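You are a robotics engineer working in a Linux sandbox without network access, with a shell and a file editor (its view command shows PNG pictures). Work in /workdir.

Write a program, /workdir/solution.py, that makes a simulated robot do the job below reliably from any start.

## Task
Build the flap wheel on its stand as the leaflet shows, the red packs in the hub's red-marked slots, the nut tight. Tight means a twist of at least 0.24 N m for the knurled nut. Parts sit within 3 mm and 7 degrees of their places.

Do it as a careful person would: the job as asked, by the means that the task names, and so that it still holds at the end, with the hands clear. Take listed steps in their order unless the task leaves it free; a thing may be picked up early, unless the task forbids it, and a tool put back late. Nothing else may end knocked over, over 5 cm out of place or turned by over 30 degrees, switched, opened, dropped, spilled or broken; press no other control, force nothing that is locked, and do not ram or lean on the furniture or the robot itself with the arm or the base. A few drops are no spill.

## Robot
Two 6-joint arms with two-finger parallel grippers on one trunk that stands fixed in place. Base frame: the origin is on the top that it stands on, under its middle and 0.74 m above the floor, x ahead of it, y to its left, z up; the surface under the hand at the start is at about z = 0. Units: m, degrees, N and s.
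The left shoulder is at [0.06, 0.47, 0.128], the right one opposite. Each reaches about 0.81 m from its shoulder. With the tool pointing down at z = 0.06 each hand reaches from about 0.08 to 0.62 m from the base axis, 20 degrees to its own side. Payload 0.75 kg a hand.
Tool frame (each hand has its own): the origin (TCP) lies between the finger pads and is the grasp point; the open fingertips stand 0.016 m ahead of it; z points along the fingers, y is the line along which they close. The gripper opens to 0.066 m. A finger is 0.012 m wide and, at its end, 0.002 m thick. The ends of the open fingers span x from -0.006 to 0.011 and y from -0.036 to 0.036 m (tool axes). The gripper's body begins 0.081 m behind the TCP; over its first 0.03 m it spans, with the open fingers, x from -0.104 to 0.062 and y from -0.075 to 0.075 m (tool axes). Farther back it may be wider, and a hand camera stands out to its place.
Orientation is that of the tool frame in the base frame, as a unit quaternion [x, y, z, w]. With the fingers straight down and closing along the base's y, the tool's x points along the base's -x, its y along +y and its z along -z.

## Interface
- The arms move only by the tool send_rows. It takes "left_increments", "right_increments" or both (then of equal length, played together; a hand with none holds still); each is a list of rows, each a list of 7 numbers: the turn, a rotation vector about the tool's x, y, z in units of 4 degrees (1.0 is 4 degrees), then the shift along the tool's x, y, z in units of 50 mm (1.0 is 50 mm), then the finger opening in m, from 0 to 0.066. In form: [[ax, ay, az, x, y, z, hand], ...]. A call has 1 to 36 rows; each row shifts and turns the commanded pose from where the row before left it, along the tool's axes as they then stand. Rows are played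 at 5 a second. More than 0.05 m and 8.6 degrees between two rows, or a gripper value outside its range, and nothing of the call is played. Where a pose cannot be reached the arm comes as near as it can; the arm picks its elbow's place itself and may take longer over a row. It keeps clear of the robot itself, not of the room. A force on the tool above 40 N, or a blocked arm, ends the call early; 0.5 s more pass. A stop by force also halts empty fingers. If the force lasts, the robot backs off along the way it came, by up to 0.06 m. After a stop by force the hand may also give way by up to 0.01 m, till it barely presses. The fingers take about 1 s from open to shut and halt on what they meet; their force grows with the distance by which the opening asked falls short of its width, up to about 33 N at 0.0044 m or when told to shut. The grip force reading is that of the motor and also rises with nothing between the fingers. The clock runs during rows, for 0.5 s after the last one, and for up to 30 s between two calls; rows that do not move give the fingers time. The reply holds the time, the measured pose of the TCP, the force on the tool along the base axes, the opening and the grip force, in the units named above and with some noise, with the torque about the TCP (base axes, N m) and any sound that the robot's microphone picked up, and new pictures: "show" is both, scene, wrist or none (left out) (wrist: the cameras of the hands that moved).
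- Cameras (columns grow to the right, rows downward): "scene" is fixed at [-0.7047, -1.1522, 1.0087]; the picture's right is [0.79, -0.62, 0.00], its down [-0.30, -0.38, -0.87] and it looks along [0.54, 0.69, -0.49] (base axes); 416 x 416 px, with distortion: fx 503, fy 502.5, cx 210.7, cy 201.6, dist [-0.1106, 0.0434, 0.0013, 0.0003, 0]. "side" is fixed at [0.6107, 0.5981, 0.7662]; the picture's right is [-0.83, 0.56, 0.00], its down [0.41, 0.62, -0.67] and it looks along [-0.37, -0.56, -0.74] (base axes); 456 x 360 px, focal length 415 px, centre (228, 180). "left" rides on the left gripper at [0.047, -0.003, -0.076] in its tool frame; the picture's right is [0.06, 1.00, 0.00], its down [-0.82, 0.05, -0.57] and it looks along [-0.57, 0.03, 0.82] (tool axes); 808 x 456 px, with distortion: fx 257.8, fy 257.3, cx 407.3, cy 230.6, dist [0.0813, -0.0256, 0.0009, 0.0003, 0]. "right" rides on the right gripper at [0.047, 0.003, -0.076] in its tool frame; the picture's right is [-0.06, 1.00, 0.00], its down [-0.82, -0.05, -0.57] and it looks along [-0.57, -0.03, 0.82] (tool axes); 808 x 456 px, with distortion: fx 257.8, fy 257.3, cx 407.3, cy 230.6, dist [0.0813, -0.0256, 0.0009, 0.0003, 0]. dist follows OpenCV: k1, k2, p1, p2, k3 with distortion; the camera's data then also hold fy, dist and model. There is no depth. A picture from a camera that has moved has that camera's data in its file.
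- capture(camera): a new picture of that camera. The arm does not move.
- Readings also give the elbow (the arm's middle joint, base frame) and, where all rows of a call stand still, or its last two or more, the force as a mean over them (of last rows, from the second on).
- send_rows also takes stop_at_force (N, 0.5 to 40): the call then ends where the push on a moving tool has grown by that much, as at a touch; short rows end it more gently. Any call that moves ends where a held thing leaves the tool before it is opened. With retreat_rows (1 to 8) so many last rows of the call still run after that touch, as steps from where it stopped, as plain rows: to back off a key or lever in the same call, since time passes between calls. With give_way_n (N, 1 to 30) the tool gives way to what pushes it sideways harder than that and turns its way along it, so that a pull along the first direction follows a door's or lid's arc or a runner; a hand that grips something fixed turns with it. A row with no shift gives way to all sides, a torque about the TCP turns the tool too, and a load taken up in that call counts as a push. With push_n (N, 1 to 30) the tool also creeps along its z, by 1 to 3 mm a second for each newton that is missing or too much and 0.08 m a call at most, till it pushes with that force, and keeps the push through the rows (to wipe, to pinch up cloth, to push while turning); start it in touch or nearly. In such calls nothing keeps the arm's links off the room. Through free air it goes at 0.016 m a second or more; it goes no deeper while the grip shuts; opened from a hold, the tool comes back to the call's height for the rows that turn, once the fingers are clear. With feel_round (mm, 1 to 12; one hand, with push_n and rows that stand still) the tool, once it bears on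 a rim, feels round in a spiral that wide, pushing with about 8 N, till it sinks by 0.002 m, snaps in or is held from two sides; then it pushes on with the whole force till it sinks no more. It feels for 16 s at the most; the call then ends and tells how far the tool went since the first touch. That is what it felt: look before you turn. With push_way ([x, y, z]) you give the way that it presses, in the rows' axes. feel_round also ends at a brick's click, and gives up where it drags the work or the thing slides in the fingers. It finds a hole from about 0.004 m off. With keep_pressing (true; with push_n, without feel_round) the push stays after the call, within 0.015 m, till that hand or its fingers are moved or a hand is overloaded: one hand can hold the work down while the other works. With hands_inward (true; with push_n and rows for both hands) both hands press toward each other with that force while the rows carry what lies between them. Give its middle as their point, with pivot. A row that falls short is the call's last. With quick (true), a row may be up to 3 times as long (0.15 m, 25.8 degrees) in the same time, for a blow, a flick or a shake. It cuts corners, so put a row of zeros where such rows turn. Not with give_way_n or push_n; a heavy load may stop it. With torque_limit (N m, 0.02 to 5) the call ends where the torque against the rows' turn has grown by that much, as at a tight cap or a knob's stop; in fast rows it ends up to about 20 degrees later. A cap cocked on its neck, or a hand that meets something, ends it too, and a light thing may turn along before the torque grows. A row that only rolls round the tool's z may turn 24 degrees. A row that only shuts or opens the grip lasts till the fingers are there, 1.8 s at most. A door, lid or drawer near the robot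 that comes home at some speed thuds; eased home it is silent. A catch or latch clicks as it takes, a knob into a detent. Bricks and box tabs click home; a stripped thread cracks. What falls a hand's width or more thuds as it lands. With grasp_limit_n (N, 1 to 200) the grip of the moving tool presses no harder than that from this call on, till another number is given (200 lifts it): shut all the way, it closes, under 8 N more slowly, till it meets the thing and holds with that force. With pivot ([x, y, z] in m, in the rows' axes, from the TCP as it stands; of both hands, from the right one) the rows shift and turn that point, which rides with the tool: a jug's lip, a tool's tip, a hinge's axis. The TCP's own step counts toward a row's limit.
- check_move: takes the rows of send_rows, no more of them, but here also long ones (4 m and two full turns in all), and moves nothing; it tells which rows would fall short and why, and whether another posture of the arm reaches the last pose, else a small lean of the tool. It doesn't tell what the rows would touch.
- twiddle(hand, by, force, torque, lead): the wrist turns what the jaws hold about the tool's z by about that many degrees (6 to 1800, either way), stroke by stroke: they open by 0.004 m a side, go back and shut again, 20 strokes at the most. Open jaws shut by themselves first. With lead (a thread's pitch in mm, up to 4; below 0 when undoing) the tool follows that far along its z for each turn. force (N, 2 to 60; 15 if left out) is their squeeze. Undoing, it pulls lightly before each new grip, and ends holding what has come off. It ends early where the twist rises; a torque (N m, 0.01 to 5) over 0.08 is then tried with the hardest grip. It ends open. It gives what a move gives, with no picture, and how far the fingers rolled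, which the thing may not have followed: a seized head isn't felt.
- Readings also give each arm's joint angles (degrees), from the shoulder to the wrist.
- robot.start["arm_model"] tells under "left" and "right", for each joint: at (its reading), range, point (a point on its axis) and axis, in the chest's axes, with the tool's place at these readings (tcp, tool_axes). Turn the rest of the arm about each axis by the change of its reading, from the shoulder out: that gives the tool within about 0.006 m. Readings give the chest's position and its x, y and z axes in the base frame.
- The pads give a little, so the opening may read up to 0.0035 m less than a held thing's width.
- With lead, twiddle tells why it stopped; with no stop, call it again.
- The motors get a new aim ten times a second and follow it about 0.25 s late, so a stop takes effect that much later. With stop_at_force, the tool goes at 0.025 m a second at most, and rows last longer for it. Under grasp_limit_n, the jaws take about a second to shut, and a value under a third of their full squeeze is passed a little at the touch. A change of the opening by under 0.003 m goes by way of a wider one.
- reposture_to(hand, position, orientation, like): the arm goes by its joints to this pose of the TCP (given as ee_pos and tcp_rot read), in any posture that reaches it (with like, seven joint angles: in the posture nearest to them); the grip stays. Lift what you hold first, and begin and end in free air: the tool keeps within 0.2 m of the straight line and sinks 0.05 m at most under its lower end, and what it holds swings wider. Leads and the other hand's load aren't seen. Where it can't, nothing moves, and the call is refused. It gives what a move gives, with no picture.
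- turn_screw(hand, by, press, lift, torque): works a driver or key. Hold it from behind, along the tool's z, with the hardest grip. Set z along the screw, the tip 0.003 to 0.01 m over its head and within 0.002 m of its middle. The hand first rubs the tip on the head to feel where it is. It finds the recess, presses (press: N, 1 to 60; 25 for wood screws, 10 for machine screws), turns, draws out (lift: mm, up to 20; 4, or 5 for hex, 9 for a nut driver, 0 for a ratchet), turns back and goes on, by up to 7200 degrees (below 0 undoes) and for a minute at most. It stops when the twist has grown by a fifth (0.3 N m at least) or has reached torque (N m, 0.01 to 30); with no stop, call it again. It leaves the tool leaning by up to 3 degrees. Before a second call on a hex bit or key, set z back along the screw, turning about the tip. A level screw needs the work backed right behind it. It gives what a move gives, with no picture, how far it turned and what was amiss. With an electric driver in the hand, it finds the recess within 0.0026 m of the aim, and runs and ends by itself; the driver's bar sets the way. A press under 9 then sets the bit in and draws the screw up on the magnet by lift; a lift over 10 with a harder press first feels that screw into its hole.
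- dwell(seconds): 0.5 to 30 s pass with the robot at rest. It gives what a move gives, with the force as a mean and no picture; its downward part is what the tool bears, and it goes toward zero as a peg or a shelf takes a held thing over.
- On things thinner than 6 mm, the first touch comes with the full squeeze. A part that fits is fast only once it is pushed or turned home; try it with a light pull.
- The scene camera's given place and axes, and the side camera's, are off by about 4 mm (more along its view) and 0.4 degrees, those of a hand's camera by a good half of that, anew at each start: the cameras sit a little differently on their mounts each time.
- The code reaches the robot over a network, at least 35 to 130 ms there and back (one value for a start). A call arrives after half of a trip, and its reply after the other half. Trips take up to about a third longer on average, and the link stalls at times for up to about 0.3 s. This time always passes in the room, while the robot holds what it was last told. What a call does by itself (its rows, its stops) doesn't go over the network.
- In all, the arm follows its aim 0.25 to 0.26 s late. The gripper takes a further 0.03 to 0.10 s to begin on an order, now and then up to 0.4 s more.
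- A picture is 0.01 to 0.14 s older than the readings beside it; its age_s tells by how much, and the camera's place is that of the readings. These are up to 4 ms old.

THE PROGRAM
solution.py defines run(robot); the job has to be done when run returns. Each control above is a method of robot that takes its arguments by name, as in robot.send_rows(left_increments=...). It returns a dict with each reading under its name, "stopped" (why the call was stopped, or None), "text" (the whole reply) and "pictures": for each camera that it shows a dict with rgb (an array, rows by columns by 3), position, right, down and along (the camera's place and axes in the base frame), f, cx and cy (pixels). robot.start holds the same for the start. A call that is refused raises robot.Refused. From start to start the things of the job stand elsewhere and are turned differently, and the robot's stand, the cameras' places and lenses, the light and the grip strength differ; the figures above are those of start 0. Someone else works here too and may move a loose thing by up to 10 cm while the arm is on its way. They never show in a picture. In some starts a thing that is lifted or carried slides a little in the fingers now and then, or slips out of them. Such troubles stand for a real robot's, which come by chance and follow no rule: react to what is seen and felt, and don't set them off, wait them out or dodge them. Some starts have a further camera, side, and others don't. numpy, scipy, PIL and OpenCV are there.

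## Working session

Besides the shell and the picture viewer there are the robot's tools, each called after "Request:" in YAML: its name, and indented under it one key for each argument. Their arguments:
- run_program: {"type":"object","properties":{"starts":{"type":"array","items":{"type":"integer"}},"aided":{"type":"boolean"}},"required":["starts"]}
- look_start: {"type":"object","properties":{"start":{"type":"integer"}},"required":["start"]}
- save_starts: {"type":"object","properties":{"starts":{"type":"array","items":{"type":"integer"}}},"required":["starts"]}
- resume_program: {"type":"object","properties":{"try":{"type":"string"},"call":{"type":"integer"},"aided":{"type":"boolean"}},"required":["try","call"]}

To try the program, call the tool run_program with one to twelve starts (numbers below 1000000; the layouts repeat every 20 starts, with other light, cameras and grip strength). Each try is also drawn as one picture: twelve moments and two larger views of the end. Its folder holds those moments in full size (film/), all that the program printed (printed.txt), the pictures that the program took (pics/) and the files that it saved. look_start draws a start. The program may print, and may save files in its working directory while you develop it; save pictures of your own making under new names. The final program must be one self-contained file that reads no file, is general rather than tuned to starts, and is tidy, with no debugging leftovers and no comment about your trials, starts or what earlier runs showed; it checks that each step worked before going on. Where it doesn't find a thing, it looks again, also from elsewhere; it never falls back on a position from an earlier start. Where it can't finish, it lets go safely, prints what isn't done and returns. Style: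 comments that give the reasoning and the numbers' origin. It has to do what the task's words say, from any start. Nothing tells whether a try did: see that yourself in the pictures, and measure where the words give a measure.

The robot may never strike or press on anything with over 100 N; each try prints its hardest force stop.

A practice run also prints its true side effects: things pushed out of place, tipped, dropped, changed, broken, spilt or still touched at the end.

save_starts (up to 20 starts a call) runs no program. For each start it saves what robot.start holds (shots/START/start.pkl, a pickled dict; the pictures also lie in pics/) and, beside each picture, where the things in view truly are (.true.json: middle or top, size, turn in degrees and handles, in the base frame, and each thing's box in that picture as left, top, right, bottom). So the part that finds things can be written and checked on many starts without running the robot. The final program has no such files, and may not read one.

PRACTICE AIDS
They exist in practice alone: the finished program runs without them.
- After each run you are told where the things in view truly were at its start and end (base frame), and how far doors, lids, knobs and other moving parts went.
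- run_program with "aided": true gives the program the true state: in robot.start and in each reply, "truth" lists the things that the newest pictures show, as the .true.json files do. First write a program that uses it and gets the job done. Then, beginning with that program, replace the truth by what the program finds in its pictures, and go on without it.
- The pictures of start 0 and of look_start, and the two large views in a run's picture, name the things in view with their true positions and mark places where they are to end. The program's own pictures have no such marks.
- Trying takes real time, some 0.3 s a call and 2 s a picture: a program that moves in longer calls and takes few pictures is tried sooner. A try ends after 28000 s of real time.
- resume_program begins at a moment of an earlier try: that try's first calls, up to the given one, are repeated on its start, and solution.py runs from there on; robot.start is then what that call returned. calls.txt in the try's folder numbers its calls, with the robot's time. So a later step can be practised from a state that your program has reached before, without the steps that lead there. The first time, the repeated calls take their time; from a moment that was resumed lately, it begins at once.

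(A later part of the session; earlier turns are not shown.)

```bash
cd /workdir && cat src/j_job.py
```

```text
# ---------------------------------------------------------------- the job

class Trouble(Exception):
    """A step went wrong in a way that a fresh look and another try may mend."""


# Where the left hand takes its first pictures: the TCP's place, yaw and pitch. The right one mirrors them.
# Between them they show the bench from the robot to the leaflet, and the stand's usual area from all sides.
PARK = (0.25, 0.40, 0.24)
SURVEY = [((0.27, 0.34, 0.22), 45, 8), ((0.22, 0.12, 0.19), 20, 10), ((0.27, 0.16, 0.20), -70, 0),
          ((0.24, 0.13, 0.21), -150, 12), ((0.12, 0.18, 0.24), -90, 15), ((0.12, 0.22, 0.24), 0, 25),
          ((0.27, 0.24, 0.24), 0, 33), ((0.31, 0.22, 0.24), 0, 5), ((0.34, 0.26, 0.24), 10, -22), (PARK, 0, 0)]
# The narrow places that a part's underside meets (the stud's top, the square's, the hub's): their height,
# and how wide a miss the play and the chamfers catch there.
MOUTHS = dict(flange=((STUD_TOP, 6 * MM), (SQUARE_TOP, 3 * MM)), hub=((STUD_TOP, 3.5 * MM), (SQUARE_TOP, 1.8 * MM)),
              red=((SEAT["cover"], 1.5 * MM),), green=((SEAT["cover"], 1.5 * MM),),
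              cover=((STUD_TOP, 2 * MM),), spacer=((STUD_TOP, 1.5 * MM),), nut=((STUD_TOP, 1.5 * MM),))
STROKE = 140 * DEG  # the wrist turns the nut from so far on one side to so far on the other
THREAD = 8 * MM  # the nut takes the thread so high over its seat
TIGHT = 0.24  # N m
TRIES = 8  # for each step
# How far a held part may have moved in the tool's frame: if it has kept still, and if it has slid.
STILL = np.array([0.3 * DEG, 0.5 * DEG, 0.5 * DEG, 0.7 * MM, 0.3 * MM, 0.7 * MM])
SLID = np.array([1 * DEG, 4 * DEG, 3 * DEG, 2 * MM, 0.7 * MM, 2 * MM])


class Job:
    def __init__(self, robot):
        self.robot = robot
        self.arms = [Arm(robot, hand) for hand in HANDS]
        self.fixtures = [Thing("mast", np.eye(4))] \
            + [Thing("foot", shift(*arm.chain.shoulder[:2], 0)) for arm in self.arms]
        self.stand, self.loose, self.built = None, [], []
        self.lost = []  # parts that are not where they were last known to be
        self.misled = []  # parts, as they seemed to rest, that a hand went for in vain
        self.tight = False
        self.troubles = []  # for each, how many parts had been fitted
        self.troubled = False

    def things(self, without=None):
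        every = self.fixtures + ([self.stand] if self.stand else []) + self.loose + self.built
        return [thing for thing in every if thing is not without]

    def neighbours(self, part):
        return [thing for thing in self.things(part) if apart(thing.T, part.T) < thing.shape.radius + 0.08]

    def lose(self, part):
        self.loose.remove(part)
        self.lost.append(part)
        self.misled.append(part)

    # ------------------------------------------------------------ moving and looking

    def look(self, arm):
        pictures = arm.reply.get("pictures") or {}
        if arm.hand not in pictures:
            pictures = self.robot.capture(camera=arm.hand)["pictures"]
        view = View(arm, pictures[arm.hand])
        view.blocked = finger_mask(view, arm.mount, arm.width)
        return view

    def go(self, arm, path, **options):
        done = arm.follow(path, **options)
        self.check_hold(arm)
        if not done and not arm.reply["stopped"]:
            arm.barred.append(arm.tool(path[-1]))
        if not done:
            raise Trouble(arm.reply["stopped"] or "a pose was out of reach")

    def check_hold(self, arm):
        held = arm.held
        if held and arm.width < span(held.kind, inv(held.T)) * 0.4:
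            self.lost.append(Thing(held.kind, arm.T @ held.T))
            arm.held = None
            raise Trouble(f"the {held.kind} has slipped out of the fingers")

    def park(self, arm):
        goal = hand_down(np.multiply(PARK, (1, arm.side, 1)))
        if np.linalg.norm(gap(arm.T, goal)[3:]) > 30 * MM:
            self.go(arm, route(arm, goal, self.things()))

    def park_both(self):
        for arm in self.arms:
            self.park(arm)

    def travel(self, arm, goal, **options):
        """Takes a hand through free air to a pose, with the other one out of the way."""
        self.park(self.arms[arm is self.arms[0]])
        self.go(arm, route(arm, goal, self.things()), **options)

    # ------------------------------------------------------------ the first look round

    def look_round(self, again=0):
        """Pictures of the whole bench. Each time again, they are taken from a little higher and farther out."""
        views = []
        for arm in self.arms:
            arm.grip = OPEN
            self.park_both()
            for position, yaw, pitch in SURVEY:
                position = np.add(position, np.multiply(again % 4, (-0.01, 0.025, 0.01))) * (1, arm.side, 1)
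                goal = hand_down(position, (yaw + 12 * (again % 4)) * arm.side * DEG, pitch * DEG)
                if not again or arm.reaches(goal):
                    self.go(arm, arm.swing(arm.solve(goal)), look=True)
                    views.append(self.look(arm))
        return views

    def survey(self):
        """Finds the cameras' mounts, the arms' errors and all things on the bench."""
        views = []
        for arm in self.arms:
            view = View(arm, self.robot.start["pictures"][arm.hand])
            arm.mount = arm.first_mount = find_mount(view, arm.mount, arm.width)[0]
            views.append(self.look(arm))
        for arm in self.arms:
            self.go(arm, arm.swing(arm.solve(hand_down(np.multiply(PARK, (1, arm.side, 1))))))
        views += self.look_round()
        if self.troubles:
            views += self.look_round(len(self.troubles))
        for arm in self.arms:
            arm.table_tint, arm.dazzled = table_tint([view for view in views if view.arm is arm])
        self.stand, sightings = find_stand(self.arms, views, self.fixtures)
        if not self.stand:
            raise Trouble("the stand is nowhere to be seen")
        self.fixtures += [find_leaflet(self.arms, views, self.fixtures)[0]] + find_bins(views)
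        self.loose = find_parts(views, STEPS, self.things())
        calibrate(self.arms, views, sightings + sight_parts(views, self.loose, self.fixtures + [self.stand]))
        for kind in dict.fromkeys(STEPS):
            missing = STEPS.count(kind) - sum(part.kind == kind for part in self.loose)
            self.lost += [Thing(kind, self.stand.T) for _ in range(missing)]

    # ------------------------------------------------------------ looking again

    def review(self, views, least):
        """Looks for the lost parts: on the table, on the stand's plate or a flat part, and on what is built."""
        flat = [part for part in self.loose if HEIGHT[part.kind] < PLATE_TOP]
        ledges = [(PLATE_TOP, covered([self.stand] + flat, 0))]
        for top in {SEAT[part.kind] + HEIGHT[part.kind] for part in self.built[-2:]}:
            ledges.append((top, covered(self.built, 0)))
        for part in find_parts(views, [part.name for part in self.lost], self.things(), ledges, self.misled, least):
            self.lost.remove(min((p for p in self.lost if p.name == part.name), key=lambda p: apart(p.T, part.T)))
            self.loose.append(part)

    def look_at(self, point, count=3):
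        """Pictures of a point of the bench and a hand's breadth round it, from different sides."""
        ways = []
        for arm in self.arms:
            for yaw in np.arange(-180, 180, 30) * DEG:
                for pitch in (25 * DEG, 5 * DEG):
                    T = hand_down((0, 0, 0), yaw, pitch) @ arm.mount
                    ray = T[:3, :3] @ unit((0, -0.42, 1))  # through the middle of what the fingers leave free
                    T = pose(T[:3, :3], point - 0.28 * ray) @ inv(arm.mount)
                    cost = rate(arm, T, 0, OPEN, self.things())
                    if cost is not None:
                        ways.append((cost + arm.dazzled + np.linalg.norm(T[:3, 3] - arm.T[:3, 3]), arm, T))
        views = []
        while ways and len(views) < count:
            _, arm, T = min(ways, key=lambda way: way[0])
            arm.grip = OPEN
            self.travel(arm, T, look=True)
            views.append(self.look(arm))
            ways = [(cost + (other is not arm), other, B) for cost, other, B in ways
                    if abs(wrap(heading(B) - heading(T))) > 80 * DEG]
        return views

    def search(self):
        """Looks for the parts that are newly lost, or needed next: round where they were, then everywhere."""
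        stage = len(self.built)
        kind, again = STEPS[stage], self.troubles.count(stage)

        def needed():
            return len(self.built) == stage and not any(part.name == kind for part in self.loose)

        missed = [part for part in self.lost if not part.sought or part.name == kind and needed()]
        views = self.look_round(again) if again > 2 and missed else []  # the close looks may have misled
        for part in missed:
            if part in self.lost:
                part.sought = True
                close = self.look_at(part.T[:3, 3] * (1, 1, 0))
                if part.kind == kind and part.T[2, 3] > 20 * MM and apart(part.T, self.stand.T) < 0.08:
                    self.find_on_wheel(close, part, self.seats(kind)[:4 if kind in PACKS else 1])
                views += close
                self.review(views, 0.3)
        if set(missed) & set(self.lost):
            self.review(views + self.look_round(again + 1), 0.2)
        if needed():
            raise Trouble(f"the {kind} is nowhere to be seen")

    # ------------------------------------------------------------ choosing

    def seats(self, kind):
        """The poses in which the next part of this kind may end."""
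        if kind not in PACKS:
            return alike(kind, raised(self.stand.T, SEAT[kind]))
        hub = next((thing.T for thing in self.built if thing.kind == "hub"), raised(self.stand.T, SEAT["hub"]))
        first = 0 if kind == "red" else 45  # the hub's marks lie on its axes
        slots = [hub @ spin((first + 90 * k) * DEG) @ shift(PACK_RADIUS, 0, 0) for k in range(4)]
        return [T for T in slots if all(apart(T, thing.T) > 15 * MM for thing in self.built)]

    def ways_to_fit(self, kind, without=None):
        """For each arm and hold with which a part can be fitted: (cost, arm, hold, seat)."""
        rise = MOUTHS[kind][0][0] - SEAT[kind] + 6 * MM
        ways, things = [], self.things(without)
        for arm in self.arms:
            for cost, hold in holds(kind, True):
                way = best_way(arm, self.seats(kind), raised(hold, 2 * MM), rise, [WIDTH[kind] + LOOSEN], things)
                if way:
                    ways.append((cost + way[0], arm, hold, way[1]))
        return sorted(ways, key=lambda way: way[0])

    def can_fit(self, arm, seat):
        """Whether the held part can still be fitted as it now sits in the jaws."""
        kind, tool = arm.held.kind, seat @ inv(arm.held.T)
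        pitch = np.arcsin(tool[2, 0])  # below -14 degrees, the stud hides a pack's root from the camera
        rise = MOUTHS[kind][0][0] - SEAT[kind] + 6 * MM
        if kind in PACKS and pitch < -14 * DEG or kind == "nut" and lean(tool @ DOWN) > 5 * DEG:
            return False
        return arm.spare(raised(tool, rise)) > 4 * MM and hand_clearance(tool, arm.width, self.things()) > -3 * MM

    def way_to_pick(self, arm, part, hold, T=None, extra=()):
        poses = alike(part.kind, part.T if T is None else T)
        openings = {min(span(part.kind, hold) + room, OPEN) for room in (18 * MM, 10 * MM)}
        return best_way(arm, poses, hold, HOVER, sorted(openings, reverse=True), self.things(part) + list(extra))

    def plan(self, kind):
        """The next move, as (arm, part, hold, pick, where to, whether that is its seat)."""
        plans = [plan for part in self.loose if self.in_the_way(part, kind) for plan in self.relays(part)]
        parts = [part for part in self.loose if part.name == kind]
        for part in parts if not plans else ():
            for cost, arm, hold, seat in self.ways_to_fit(kind, part) if part.kind == kind else ():
                pick = self.way_to_pick(arm, part, hold)
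                if pick:  # a part that is stuck on the way to its seat comes first
                    plans.append((cost + pick[0] - part.T[2, 3] / MM, (arm, part, hold, pick, seat, True)))
        plans = plans or [plan for part in parts for plan in self.relays(part)]
        return min(plans, key=lambda plan: plan[0])[1] if plans else None

    def in_the_way(self, part, kind):
        """Whether a part has fallen over, lies on the stand, or would be shut in by the growing wheel."""
        if part.kind in FALLEN or part.kind != kind and part.T[2, 3] > 4 * MM:
            return True
        return kind in PACKS and apart(part.T, self.stand.T) < 0.16 and part.T[2, 3] < 20 * MM \
            and not any(self.picks(part, holds(part.kind, False), [self.wheel()]))

    def picks(self, part, some_holds, extra=()):
        """The ways to take a part up by one of these holds, lazily: (cost, arm, hold, pick)."""
        for cost, hold in some_holds:
            for arm in self.arms:
                pick = self.way_to_pick(arm, part, hold, extra=extra)
                if pick:
                    yield cost + pick[0], arm, hold, pick

    def wheel(self):
        """The room that the finished wheel takes."""
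        return Thing("wheel", self.stand.T)

    def onward(self, part):
        """The holds by which a part will be taken from where it is put down."""
        if part.kind in FALLEN:
            return [(cost, arm, hold, None) for cost, hold in tipping_holds(part.kind)[::2] for arm in self.arms]
        return self.ways_to_fit(part.kind, part)

    def relays(self, part):
        """Ways to move a part to a place on the table from which it can be taken on."""
        plans = []
        if part.kind in FALLEN:
            upright = Thing(part.name, part.T)
            fits = self.ways_to_fit(part.name, part)
            picks = sorted(self.picks(part, tipping_holds(part.kind)), key=lambda way: way[0])
            for cost, arm, hold, pick in picks[:4]:
                standing = stood_up(part.kind, hold)
                for total, plan in self.places(upright, [(cost, arm, standing, pick)], fits):
                    plans.append((total, (arm, part, hold, pick, plan[4] @ standing @ inv(hold), False)))
        if plans:
            return plans
        picks = sorted(self.picks(part, holds(part.kind, False)), key=lambda way: way[0])
        return self.places(part, picks[:12], self.onward(part))

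    def places(self, part, picks, fits):
        """Free spots that one of the picks can reach, and from which one of the fits can go on."""
        kind, wheel = part.kind, [self.wheel()]
        things = self.things(part) + wheel
        free = cv2.distanceTransform((~covered(things, 0)).astype(np.uint8), cv2.DIST_L2, 3) * CELL
        cells = (free > part.shape.radius + 12 * MM) & (np.abs(MAP - (0.28, 0)) < (0.18, 0.36)).all(2)
        cells &= (np.indices(cells.shape) % 5 == 0).all(0)
        turns = np.arange(0, 360, 360 if kind in ALIKE else 30) * DEG
        spots = np.array([shift(*xy, 0) @ spin(yaw) for xy in MAP[cells] for yaw in turns])
        base_cost = np.repeat(3 * np.exp(-(free[cells] - part.shape.radius) / (20 * MM)), len(turns))

        def ease(ways):
            """For each spot, the least cost at which one of these ways of holding reaches it."""
            least = np.full(len(spots), np.inf)
            for cost, arm, hold, _ in ways:
                for like in alike(kind, np.eye(4))[::ALIKE.get(kind, 1) // 12 + 1]:
                    tools = raised(spots @ like @ hold, HOVER)
                    here = cost + 2 * np.exp(-arm.spare(tools) / (20 * MM))
                    least = np.minimum(least, np.where(arm.reaches(tools), here, np.inf))
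            return least

        costs, plans = base_cost + ease(picks) + ease(fits), []
        for n in np.argsort(costs)[:120]:
            if np.isinf(costs[n]) or len(plans) >= 4:
                break
            onward = next((cost + way[0] for cost, arm, hold, _ in fits
                           for way in [self.way_to_pick(arm, part, hold, spots[n], wheel)] if way), None)
            for cost, arm, hold, pick in picks if onward is not None else ():
                put = best_way(arm, alike(kind, spots[n]), hold, HOVER, [span(kind, hold) + LOOSEN], things)
                if put:
                    plans.append((base_cost[n] + onward + cost + put[0], (arm, part, hold, pick, put[1], False)))
                    break
        return plans
```

```bash
cd /workdir && cat src/k_do.py
```

```text
    # ------------------------------------------------------------ picking and putting down

    def measure(self, view, part):
        """A part's pose in a close view, in which the arm's last errors show as a slight lean and lift.

        None if it is gone, or fits plainly better a little way off: then someone has moved it.
        """
        near = self.neighbours(part)
        turns = np.arange(-8, 9, 4) if ALIKE.get(part.kind, 1) < 24 else [0]
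        here = lock_on_part([view], part.kind, part.T, near, 8 * MM, turns)
        wide = lock_on_part([view], part.kind, part.T, near, 24 * MM)
        if wide.overall > here.overall + 0.12 and vacant(Thing(part.kind, wide.T), near):
            return None
        sigma = [0.2 * DEG, 0.2 * DEG, 3 * DEG * (len(turns) > 1), 2 * MM, 2 * MM, 1.2 * MM]
        fit = fit_pose([view], part.shape, here.T, sigma, near, (4, 3, 2, 1.5))
        return fit if fit.overall * paint_share([view], part.kind, fit.T) > 0.25 else None

    def pick(self, arm, part, hold, way):
        _, part.T, arm.grip = way
        self.travel(arm, raised(part.T @ hold, HOVER), look=True)
        fit = self.measure(self.look(arm), part)
        if not fit:
            self.lose(part)
            raise Trouble(f"the {part.kind} is not where it was")
        part.T = fit.T
        tool = part.T @ hold
        over = raised(tool, max(HEIGHT[part.kind] + 4 * MM - apply(hold, TIP * UP)[2], 0))
        self.go(arm, arm.straight(over))
        arm.settle(over, (1 * DEG, 1.2 * MM, 2.5 * MM), tries=4)
        self.go(arm, arm.straight(tool), pace=8 * MM, touch=True)
        arm.settle(tool, (1 * DEG, 1.5 * MM, 1 * MM), tries=3)
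        arm.jaws(0)
        if not -5 * MM < arm.width - span(part.kind, hold) < 2 * MM:
            self.lose(part)
            raise Trouble(f"the jaws closed to {arm.width / MM:.0f} mm on the {part.kind}")
        held = inv(arm.T) @ part.T
        held[1, 3] = 0
        arm.held = Thing(part.kind, held)
        self.loose.remove(part)
        self.go(arm, arm.straight(raised(arm.T, HOVER)), look=True)
        self.gauge_held(self.look(arm))

    def gauge_held(self, view):
        """Finds the part's pose in the jaws. One picture tells its tilt poorly, so a slide has to be plain."""
        arm, held = view.arm, view.arm.held
        self.check_hold(arm)
        others = [(view, thing.shape, view.back @ thing.T) for thing in [self.stand] + self.built]

        def fitted(T, sigma):
            fit = Fit(lambda x: [(view, held.shape, inv(arm.mount) @ nudge(x) @ T)], sigma, hidden=lambda x: others)
            fit.T = nudge(fit.x) @ T
            return fit

        small = held.shape.radius < 20 * MM  # its tilt does not show at all, nor has its weight a lever to tilt it
        turns = np.outer([0] if small else np.arange(-16, 17, 4) * DEG, held.T[1, :3])
        doubt = np.repeat([0.35 if small else 1, 1], 3)
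        shifts = lattice((9 * MM, 1.5 * MM), None, (12 * MM, 2 * MM)) @ view.tool[:3, :3].T
        starts = seek([view], held.shape, view.tool @ held.T, turns, shifts, keep=2)
        slid = best_of(fitted(T, SLID * doubt) for T in [held.T] + [inv(view.tool) @ T for T in starts])
        still = fitted(held.T, STILL * doubt)
        fit = slid if slid.overall > max(still.overall + 0.05, 0.4) else still
        held.T = fit.T
        return fit

    def let_go(self, arm, rise):
        """Opens the jaws and lifts the hand. Till it has been seen again, the part counts as lost."""
        self.lost.append(Thing(arm.held.kind, arm.T @ arm.held.T))
        arm.held = None
        arm.jaws(arm.width + LOOSEN + 2 * MM)
        self.go(arm, arm.straight(raised(arm.T, rise)), pace=15 * MM, look=True)

    def put_down(self, arm, T):
        self.travel(arm, raised(T @ inv(arm.held.T), HOVER), look=True)
        self.gauge_held(self.look(arm))
        tool = T @ inv(arm.held.T)
        self.go(arm, arm.straight(raised(tool, 5 * MM)))
        arm.edge_toward(raised(tool, -1.5 * MM), (0.7 * DEG, 3 * MM, 1 * MM), touch=True)
        self.let_go(arm, HOVER)
        part = self.lost[-1] = at_rest(self.lost[-1])
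        fit = self.measure(self.look(arm), part)
        if not fit:
            raise Trouble(f"the {part.kind} does not stand where it was put")
        part.T = level(fit.T)
        self.lost.remove(part)
        self.loose.append(part)

    # ------------------------------------------------------------ fitting

    def gauge(self, view):
        """Fits the stand, and the hub with its play on the square, to one picture.

        The result's `local` is the small motion from the map's frame to that in which this arm works here.
        """
        held = view.arm.held
        pivot = raised(self.stand.T, SEAT["cover"])
        hub = [thing for thing in self.built if thing.kind == "hub"]
        rest = [thing for thing in self.built + self.loose if thing not in hub and apart(thing.T, pivot) < 0.16]
        in_hand = [(view, held.shape, view.back @ view.tool @ held.T)] if held else []

        def local(x):
            return pivot @ nudge(x[:6]) @ inv(pivot)

        def play(x):
            return nudge([0, 0, *x[6:], 0])

        def scene(x):
            back = view.back @ local(x)
            return [(view, self.stand.shape, back @ self.stand.T)] + [(view, h.shape, back @ h.T @ play(x)) for h in hub]

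        def hidden(x):
            return in_hand + [(view, thing.shape, view.back @ local(x) @ thing.T) for thing in rest]

        fit = Fit(scene, [0.25 * DEG] * 3 + [1.5 * MM] * 3 + [2 * DEG, 0.3 * MM, 0.3 * MM], (8, 5, 3, 2, 1.5),
                  hidden=hidden)
        fit.local = local(fit.x)
        fit.hub = fit.local @ hub[0].T @ play(fit.x) @ inv(hub[0].T) if hub else None
        return fit

    def aim(self, arm, seat):
        """By a new picture: the tool's pose with the held part seated, and the part's leading point on the tool."""
        view, held = self.look(arm), arm.held
        self.gauge_held(view)
        fit = self.gauge(view)
        there = (fit.hub if held.kind in PACKS else fit.local) @ seat
        return there @ inv(held.T), apply(held.T, ROOT if held.kind in PACKS else (0, 0, 0))

    def enter(self, arm, seat, mouth, catch, tool, at):
        """Takes the held part's underside through a mouth that lies so high over its seat.

        The arm gives way by about 1 mm a newton, so an aim below the mouth is a light push on a part that misses.
        """
        kind = arm.held.kind
        push = 4 * MM if kind in PACKS else 6 * MM  # a pack's root is on a lever that turns it in the jaws
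        within = (0.8 * DEG, catch / 3, 1.5 * MM)
        for aside in np.array([(0, 0), (0, 0), (-1, 0), (1, 0), (0, 1), (0, -1)]) * MM:
            if not self.can_fit(arm, seat):
                break
            over = raised(seat @ shift(*aside, 0) @ inv(seat) @ tool, mouth)
            self.go(arm, arm.straight(raised(over, 4 * MM)), pace=8 * MM)
            arm.settle(raised(over, 3.5 * MM), within, at)
            arm.edge_toward(raised(over, -push), within, at, touch=True, look=True)
            tool, at = self.aim(arm, seat)
            off = apply(arm.T, at) - apply(tool, at)
            if off[2] < mouth - 1.7 * MM and np.hypot(*off[:2]) < catch + 1 * MM:
                return tool, at
            self.go(arm, arm.straight(raised(arm.T, 8 * MM)), pace=8 * MM)
        raise Trouble(f"the {kind} does not go on")

    def height_of(self, view, part, frame):
        """The fit of a part on the spindle: its `height` over the seat, its `mapped` pose and the `belief` in it.

        By edges and colour, a part that is there gets 0.65 to 1.2, and an empty seat at most 0.55.
        """
        others = [Thing(thing.kind, frame @ thing.T) for thing in [self.stand] + self.built if thing is not part]
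        seat = frame @ part.T
        most = MOUTHS[part.kind][0][0] - SEAT[part.kind] - 4 * MM * (part.kind in PACKS)  # any higher, it would fall
        starts = [seat] + seek([view], part.shape, seat, [0 * UP], np.outer(np.arange(3 * MM, most, 1.5 * MM), UP))
        sigma = [1 * DEG, 1 * DEG, 2 * DEG * (part.kind in PACKS + ("hub",)), 0.5 * MM, 0.4 * MM, 2 * MM]
        fits = [fit_pose([view], part.shape, T, sigma, others) for T in starts]
        for fit in fits:
            fit.height, fit.mapped = gap(seat, fit.T)[5], inv(frame) @ fit.T
            fit.belief = (fit.overall + 0.3 * paint_share([view], part.kind, fit.T)) * (len(fit.edges[0]) > 40)
        return max(fits, key=lambda fit: fit.belief)

    def fit_on(self, arm, seat):
        kind = arm.held.kind
        top = MOUTHS[kind][0][0] - SEAT[kind]
        self.travel(arm, raised(seat @ inv(arm.held.T), top + 14 * MM), look=True)
        tool, at = self.aim(arm, seat)
        for height, catch in MOUTHS[kind]:
            tool, at = self.enter(arm, seat, height - SEAT[kind], catch, tool, at)
        if kind == "nut":  # a first turn under a light push catches the thread
            arm.edge_toward(raised(tool, THREAD - 3 * MM), (0.8 * DEG, 0.5 * MM, 1.5 * MM), at, touch=True)
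            self.stroke(arm)
        else:
            self.go(arm, arm.straight(raised(tool, -2.5 * MM)), pace=6 * MM, touch=True)
        self.let_go(arm, top + 4 * MM)
        if not self.find_on_wheel([self.look(arm)], self.lost[-1], [seat]):
            raise Trouble(f"the {kind} is not in its seat")

    def find_on_wheel(self, views, part, seats):
        """Looks for a lost part in and over some seats. It counts as fitted only once it is seen in one."""
        frames, found = [fit.hub if part.kind in PACKS else fit.local for fit in map(self.gauge, views)], []
        for seat in seats:
            fits = [self.height_of(view, Thing(part.kind, seat), frame) for view, frame in zip(views, frames)]
            best = max(fits, key=lambda fit: fit.belief)
            agreed = [fit.belief * (abs(fit.height - best.height) < 4 * MM) for fit in fits if fit.belief]
            found.append((np.median(agreed or [0]), best, seat))
        belief, fit, seat = max(found, key=lambda way: way[0])
        if belief < 0.6:
            return False
        self.lost.remove(part)
        part.T = fit.mapped
        seated = fit.height < 3.2 * MM + THREAD * (part.kind == "nut")
        if seated:
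            part.T = seat @ spin(gap(seat, part.T)[2] * (part.kind == "hub"))  # the hub has play on the square
        (self.built if seated else self.loose).append(part)
        return seated

    # ------------------------------------------------------------ tightening

    def stroke(self, arm):
        """Turns the nut clockwise as far as the wrist goes. True if it has come to be tight."""
        return not arm.roll(min(STROKE - arm.wrist_turn, 2 * STROKE), 8 * DEG, torque_limit=0.25) and self.pull(arm)

    def tighten(self):
        """Runs the nut down in strokes of the wrist, and pulls it tight."""
        nut = self.built[-1]
        _, arm, hold, seat = self.ways_to_fit("nut", nut)[0]
        arm.grip, tight = WIDTH["nut"] + 16 * MM, False
        over = raised(seat @ hold, 25 * MM)
        if np.linalg.norm(gap(arm.T, over)[3:]) > 20 * MM:
            self.travel(arm, over, look=True)
        middle = apply(self.gauge(self.look(arm)).local @ seat, UP * (3 * MM + TIP))
        for count in range(12):  # 8 mm at a pitch of 1.25 mm are 8 strokes
            arm.roll(-STROKE - arm.wrist_turn, 23 * DEG)
            tool = hand_down(middle, heading(arm.T @ DOWN))
            if not count:
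                self.go(arm, arm.straight(tool), pace=8 * MM)
            arm.settle(tool, (1 * DEG, 1 * MM, 2 * MM), tries=4)
            arm.jaws(0)
            held = arm.width > WIDTH["nut"] - 5 * MM
            tight = held and self.stroke(arm)
            arm.jaws(WIDTH["nut"] + 16 * MM)
            if tight or not held:
                break
        self.go(arm, arm.straight(raised(arm.T, 25 * MM)), pace=15 * MM, look=True)
        view = self.look(arm)
        fit = self.height_of(view, nut, self.gauge(view).local)
        self.tight = tight and fit.height < 3.2 * MM
        if not self.tight:
            self.lost.append(self.built.pop())
            raise Trouble("the nut is not down and tight")

    def pull(self, arm):
        """Turns on in small steps. True once the twist is well over what is asked."""
        for _ in range(6):
            arm.roll(3 * DEG, 1 * DEG)
            twist = arm.reply[arm.hand + "_ft_torque"][2]
            if twist > TIGHT + 0.2:
                break
        return twist > TIGHT + 0.1  # the joint's friction is up to 0.1 N m of the reading

    # ------------------------------------------------------------ the whole job

    def step(self):
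        """Does the leaflet's next step."""
        stage = len(self.built)
        if not self.stand:
            return self.survey()
        if stage == len(STEPS):
            return self.tighten()
        for _ in range(10):
            self.search()
            if len(self.built) > stage:
                return None
            plan = self.plan(STEPS[stage])
            if not plan:
                for part in [part for part in self.loose if part.name == STEPS[stage]]:
                    self.lose(part)  # it may rest otherwise than it seemed to
                break
            arm, part, hold, way, T, final = plan
            self.pick(arm, part, hold, way)
            if final:
                return self.fit_on(arm, T)
            self.put_down(arm, T)
        raise Trouble(f"no hand can take the {STEPS[stage]}")

    def recover(self):
        """After a trouble: frees the hands, and puts down what they still hold."""
        for arm in self.arms:
            if not arm.held and not arm.grip:
                arm.jaws(arm.width + 2 * LOOSEN)
            if arm.T[2, 3] < 0.17:
                self.go(arm, arm.straight(lifted(arm, arm.T, 0.17)), pace=15 * MM)
            if arm.held:
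                self.set_aside(arm)

    def set_aside(self, arm):
        part, grip = Thing(arm.held.kind, arm.T @ arm.held.T), [(0, arm, inv(arm.held.T), None)]
        plans = self.places(part, grip, self.onward(part)) or self.places(part, grip, grip)
        if not plans:
            raise Trouble(f"there is no place to put the {part.kind} down")
        self.put_down(arm, min(plans, key=lambda plan: plan[0])[1][4])

    def attempt(self, action):
        """Acts, after freeing the hands if the last attempt failed. True if that went without trouble."""
        try:
            if self.troubled:
                self.recover()
            action()
            self.troubled = False
        except (Trouble, self.robot.Refused, ValueError, cv2.error) as trouble:  # a fit may break down, too
            print("Trouble:", trouble)
            self.troubles.append(len(self.built))
            self.troubled = True
        return not self.troubled

    def work(self):
        """Goes through the steps, with some tries for each, and leaves the hands empty and clear in any case."""
        while not self.tight and self.troubles.count(len(self.built)) < TRIES:
            self.attempt(self.step)
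        for _ in range(TRIES):
            if self.attempt(self.park_both):
                break
        left = [f"fit the {kind}" for kind in STEPS[len(self.built):]] + ["tighten the nut"]
        print("The wheel is built and its nut is tight." if self.tight else "Not done: " + ", ".join(left) + ".")


def run(robot):
    Job(robot).work()
```

```bash
cd /workdir && cat src/i_plan.py src/g_room.py
```

```text
# ---------------------------------------------------------------- planning holds and ways

HOVER = 45 * MM  # over a hold on the table; the fingertips then clear the tallest part by 10 mm
LOOSEN = 6 * MM  # by so much the jaws open to let go


def holds(kind, fitting):
    """Ways to hold a part, as (cost, the tool's pose in the part's frame).

    To fit a pack, the camera must be on the side of its root; to fit a round part, the tool must be upright.
    """
    pitches = (0, 10, -10, 20, -20, 30, -30, -42) if not fitting else (-4, 4, -12, 12, 20) if kind in PACKS else (0,)
    yaws = (22.5, 67.5) if kind == "hub" else (0,) if fitting or kind in ALIKE else (0, 180, 90, 270)
    # The tips' middle is 3 mm off the tool's axis; the nut has to be on that axis to be turned.
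    middle = shift(0 if kind == "nut" and fitting else -3 * MM, 0, -TIP)
    found = []
    for pitch in pitches:
        for yaw in yaws:
            by_ends = kind in PACKS and yaw % 180 > 0
            tip = np.multiply(TIP_AT[kind], (not by_ends, 1, 1)) + UP * 5 * abs(np.sin(pitch * DEG))
            found.append((abs(pitch - pitches[0]) / 10 + 2 * by_ends, hand_down(tip * MM, yaw * DEG, pitch * DEG) @ middle))
    return found


def tipping_holds(kind):
    """Ways to hold a fallen part so aslant that a quarter turn of the hand stands it up.

    The tips are on what will be the upper half. Only these pitches can leave the hand's body over the table
    both before and after.
    """
    found = []
    for cost, pitch in ((0, 36), (0.3, 41), (0.5, 31), (1, -46), (1.5, -50)):
        tip = np.add(TIP_AT[kind], (0.19 * CROSSWISE[kind] / MM * np.sign(pitch), 0, 4))
        hold = hand_down(tip * MM, 0, pitch * DEG) @ shift(-3 * MM, 0, -TIP)
        if hand_clearance(stood_up(kind, hold), OPEN, []) > 0:
            found += [(cost, hold), (cost, spin(np.pi) @ hold)]
    return found


def stood_up(kind, hold):
    """A tipping hold in the frame of the standing part, which is the same either way up."""
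    hold = inv(FALLEN[kind]) @ hold
    return hold if hold[2, 2] < 0 else pose(turn((np.pi, 0, 0)), UP * CROSSWISE[kind]) @ hold


def alike(kind, T):
    """The poses in which a part looks just as it does at T."""
    count = ALIKE.get(kind, 1)
    return [T @ spin(k * 2 * np.pi / count) for k in range(count)]


def span(kind, hold):
    """A part's width between the jaws."""
    return CROSSWISE[kind] if kind in CROSSWISE and abs(hold[0, 1]) > 0.7 else WIDTH[kind]


def rate(arm, tool, rise, opening, things):
    """The cost of coming straight down on a pose, or None if that cannot be done."""
    if not arm.reaches(np.array([tool, raised(tool, rise)])).all() or arm.refuses(tool):
        return None
    room = np.inf
    for height in np.linspace(0, rise, 4):
        room = min(room, hand_clearance(raised(tool, height), opening, things))
        if room < 0:
            return None
    spare = arm.spare(raised(tool, rise))
    return 2 * np.exp(-room / (6 * MM)) + 2 * np.exp(-spare / (20 * MM)) + abs(arm.joints(tool)[5]) / 6


def best_way(arm, poses, hold, rise, widths, things):
    """The cheapest (cost, part's pose, opening) among some poses of a part, for one way to hold it."""
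    found = []
    for n, opening in enumerate(widths):
        for T in poses:
            cost = rate(arm, T @ hold, rise, opening, things)
            if cost is not None:
                found.append((cost + n, T, opening))
        if found:
            return min(found, key=lambda way: way[0])
    return None


def lifted(arm, T, z):
    """Straight up from T to a height; nearer to the shoulder, where that would be out of reach."""
    T = raised(T, max(z - T[2, 3], 0))
    inward = unit((arm.chain.shoulder - T[:3, 3]) * (1, 1, 0))
    while arm.spare(T) < 5 * MM:
        T = shift(*inward * 5 * MM) @ T
    return T


def route(arm, goal, things):
    """Postures that lead to a pose: up, across with all joints turning evenly, and down. The lowest clear one."""
    def room(q, above_parts):
        T = arm.tool(q)
        P = np.vstack([fingers(max(arm.width, arm.grip))] + ([apply(arm.held.T, arm.held.shape.P)] if arm.held else []))
        P, body = apply(T, P), apply(T, BODY)
        # A part may have been moved to where it is not known to be, so the way across clears the tallest.
        floor = P[:, 2].min() - HUB_HEIGHT + 6 * MM if above_parts else np.inf
        return min(clearance(P, things), clearance(body, things) - BODY_MARGIN, floor)

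    start, tried = arm.T, []
    ends = min(room(arm.q, False), room(arm.solve(goal), False))
    low = min(start[2, 3], goal[2, 3])
    for via in (False, True):
        for z in [low] + [z for z in (0.10, 0.13, 0.16, 0.19, 0.23, 0.28) if z > low + 0.01]:
            a, b = lifted(arm, start, z), lifted(arm, goal, z)
            up, down = arm.straight(a), arm.straight(goal, b)
            stops = [up[-1], arm.solve(b)]
            if via:
                middle = arm.solve(hand_down((0.27, 0.25 * arm.side, max(z, 0.16))))
                stops.insert(1, np.r_[middle[:5], np.mean(stops, 0)[5]])
            across = [q for p, r in zip(stops, stops[1:]) for q in arm.swing(r, p)]
            # Near its ends the way need not be freer than they are.
            worst = min([room(q, True) - 12 * MM for q in across[::2]]
                        + [room(q, False) - min(ends - 1 * MM, 3 * MM) for q in (up + down)[::2]])
            if worst > 0:
                return up + across + down
            tried.append((worst, up + across + down))
    return max(tried, key=lambda pair: pair[0])[1]


# ---------------------------------------------------------------- the room

def leaflet_shape():
    """An A3 sheet that leans back; the origin is under the middle of its lower edge."""
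    s = Shape(10 * MM)
    half, run, rise = 211 * MM, 143 * MM, 266 * MM
    face = unit([-rise, 0, run])
    corners = np.array([(0, half, 0), (0, -half, 0), (run, -half, rise), (run, half, rise)])
    for a, b in zip(corners, np.roll(corners, -1, 0)):
        s.edge(a, b, face, face, corners.mean(0) - (a + b) / 2, LIGHT)
    s.solid(box(0, run + 50 * MM, -half, half), 0, rise)
    A, b = s.solids.pop()
    s.solids.append((np.vstack([A, face]), np.r_[b, 0]))
    return s.done()


def block_shape(*prisms):
    s = Shape(20 * MM)
    for outline, top in prisms:
        s.prism(outline, 0, top)
    return s.done()


SHAPES.update(leaflet=leaflet_shape(), wheel=block_shape((ring(0.073, 16), 0.074), (ring(0.029, 16), STUD_TOP)),
              mast=block_shape((ring(0.047, 16), 0.07), (ring(0.036, 16), 0.14), (box(-0.2, 0.02, -0.02, 0.02), 0.6)),
              foot=block_shape((ring(0.105, 8), 0.025), (ring(0.07, 8), 0.16)))
# What is kept clear round a thing, for the doubt about its place; 1.5 mm for anything else.
MARGIN = dict(leaflet=8 * MM, bin=10 * MM, mast=4 * MM, foot=4 * MM)


def skin(low, high, step):
    """Points all over a tapering block; its ends are given as (x0, x1, y0, y1, z) in mm."""
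    low, high = np.array(low, float), np.array(high, float)
    size = np.maximum(low, high)[[1, 3]] - np.minimum(low, high)[[0, 2]]
    lines = [np.linspace(0, 1, int(length / step) + 2) for length in (*size, abs(high[4] - low[4]))]
    u = np.stack(np.meshgrid(*lines), -1).reshape(-1, 3)
    u = u[((u == 0) | (u == 1)).any(1)]
    x0, x1, y0, y1, z = (low + u[:, 2:] * (high - low)).T
    return np.c_[x0 + u[:, 0] * (x1 - x0), y0 + u[:, 1] * (y1 - y0), z] * MM


# The hand in the tool's frame. Fingers: y counts outward from the pad. Body: rail, camera, bracket, wrist.
FINGER = np.vstack([skin((-2, 9, 0, 3, 16), (-17, 17, 0, 19, -24), 4),
                    skin((-17, 18, 0, 20, -25), (-33, 33, 0, 32, -72), 9)])
BODY = np.vstack([skin((-35, 35, -77, 77, -75), (-35, 35, -77, 77, -115), 12),
                  skin((0, 64, -15, 15, -66), (0, 64, -15, 15, -100), 8),
                  skin((-106, 0, -26, 26, -81), (-106, 0, -26, 26, -160), 13),
                  skin((-42, 42, -42, 42, -115), (-42, 42, -42, 42, -240), 20)])
BODY_MARGIN = 4 * MM  # on top of a thing's: a degree's lean moves the hand's body by 2 to 4 mm
TIP = 16 * MM  # the fingertips ahead of the TCP


def fingers(opening):
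    one = FINGER + (0, opening / 2, 0)
    return np.vstack([one, one * (1, -1, 1)])


def name_of(kind):
    """What a part is, whichever way it rests."""
    return kind.split()[-1]


class Thing:
    def __init__(self, kind, T, shape=None):
        self.kind, self.T, self.shape = kind, T, shape or SHAPES[kind]
        self.name = name_of(kind)
        self.sought = False

    @property
    def points(self):
        return apply(self.T, self.shape.P)


def at_rest(part):
    """How a part stands or lies once it has been let go on the table."""
    if part.kind in FALLEN and abs(part.T[2, 0]) > 0.7:
        return Thing(part.name, level(part.T @ FALLEN[part.kind]))
    return Thing(part.kind, level(part.T))


def clearance(P, things, enough=30 * MM):
    """The room between some points of the base frame and the nearest of the things."""
    for thing in things:
        there = apply(inv(thing.T), P)
        margin = MARGIN.get(thing.kind, 1.5 * MM)
        near = (np.hypot(*there[:, :2].T) < thing.shape.radius + margin + enough) \
            & (there[:, 2] < thing.shape.height + margin + enough)
        if near.any():
            enough = min(enough, thing.shape.distance(there[near]) - margin)
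    return enough


def vacant(part, things):
    """Whether the core of a part lies outside all of these things."""
    return clearance(apply(part.T, (part.shape.P + UP * part.shape.height / 2) / 2), things) > -2 * MM


def hand_clearance(T, opening, things):
    body = apply(T, BODY)
    return min(clearance(apply(T, fingers(opening)), things), clearance(body, things) - BODY_MARGIN,
               body[:, 2].min() - 2 * BODY_MARGIN)
```

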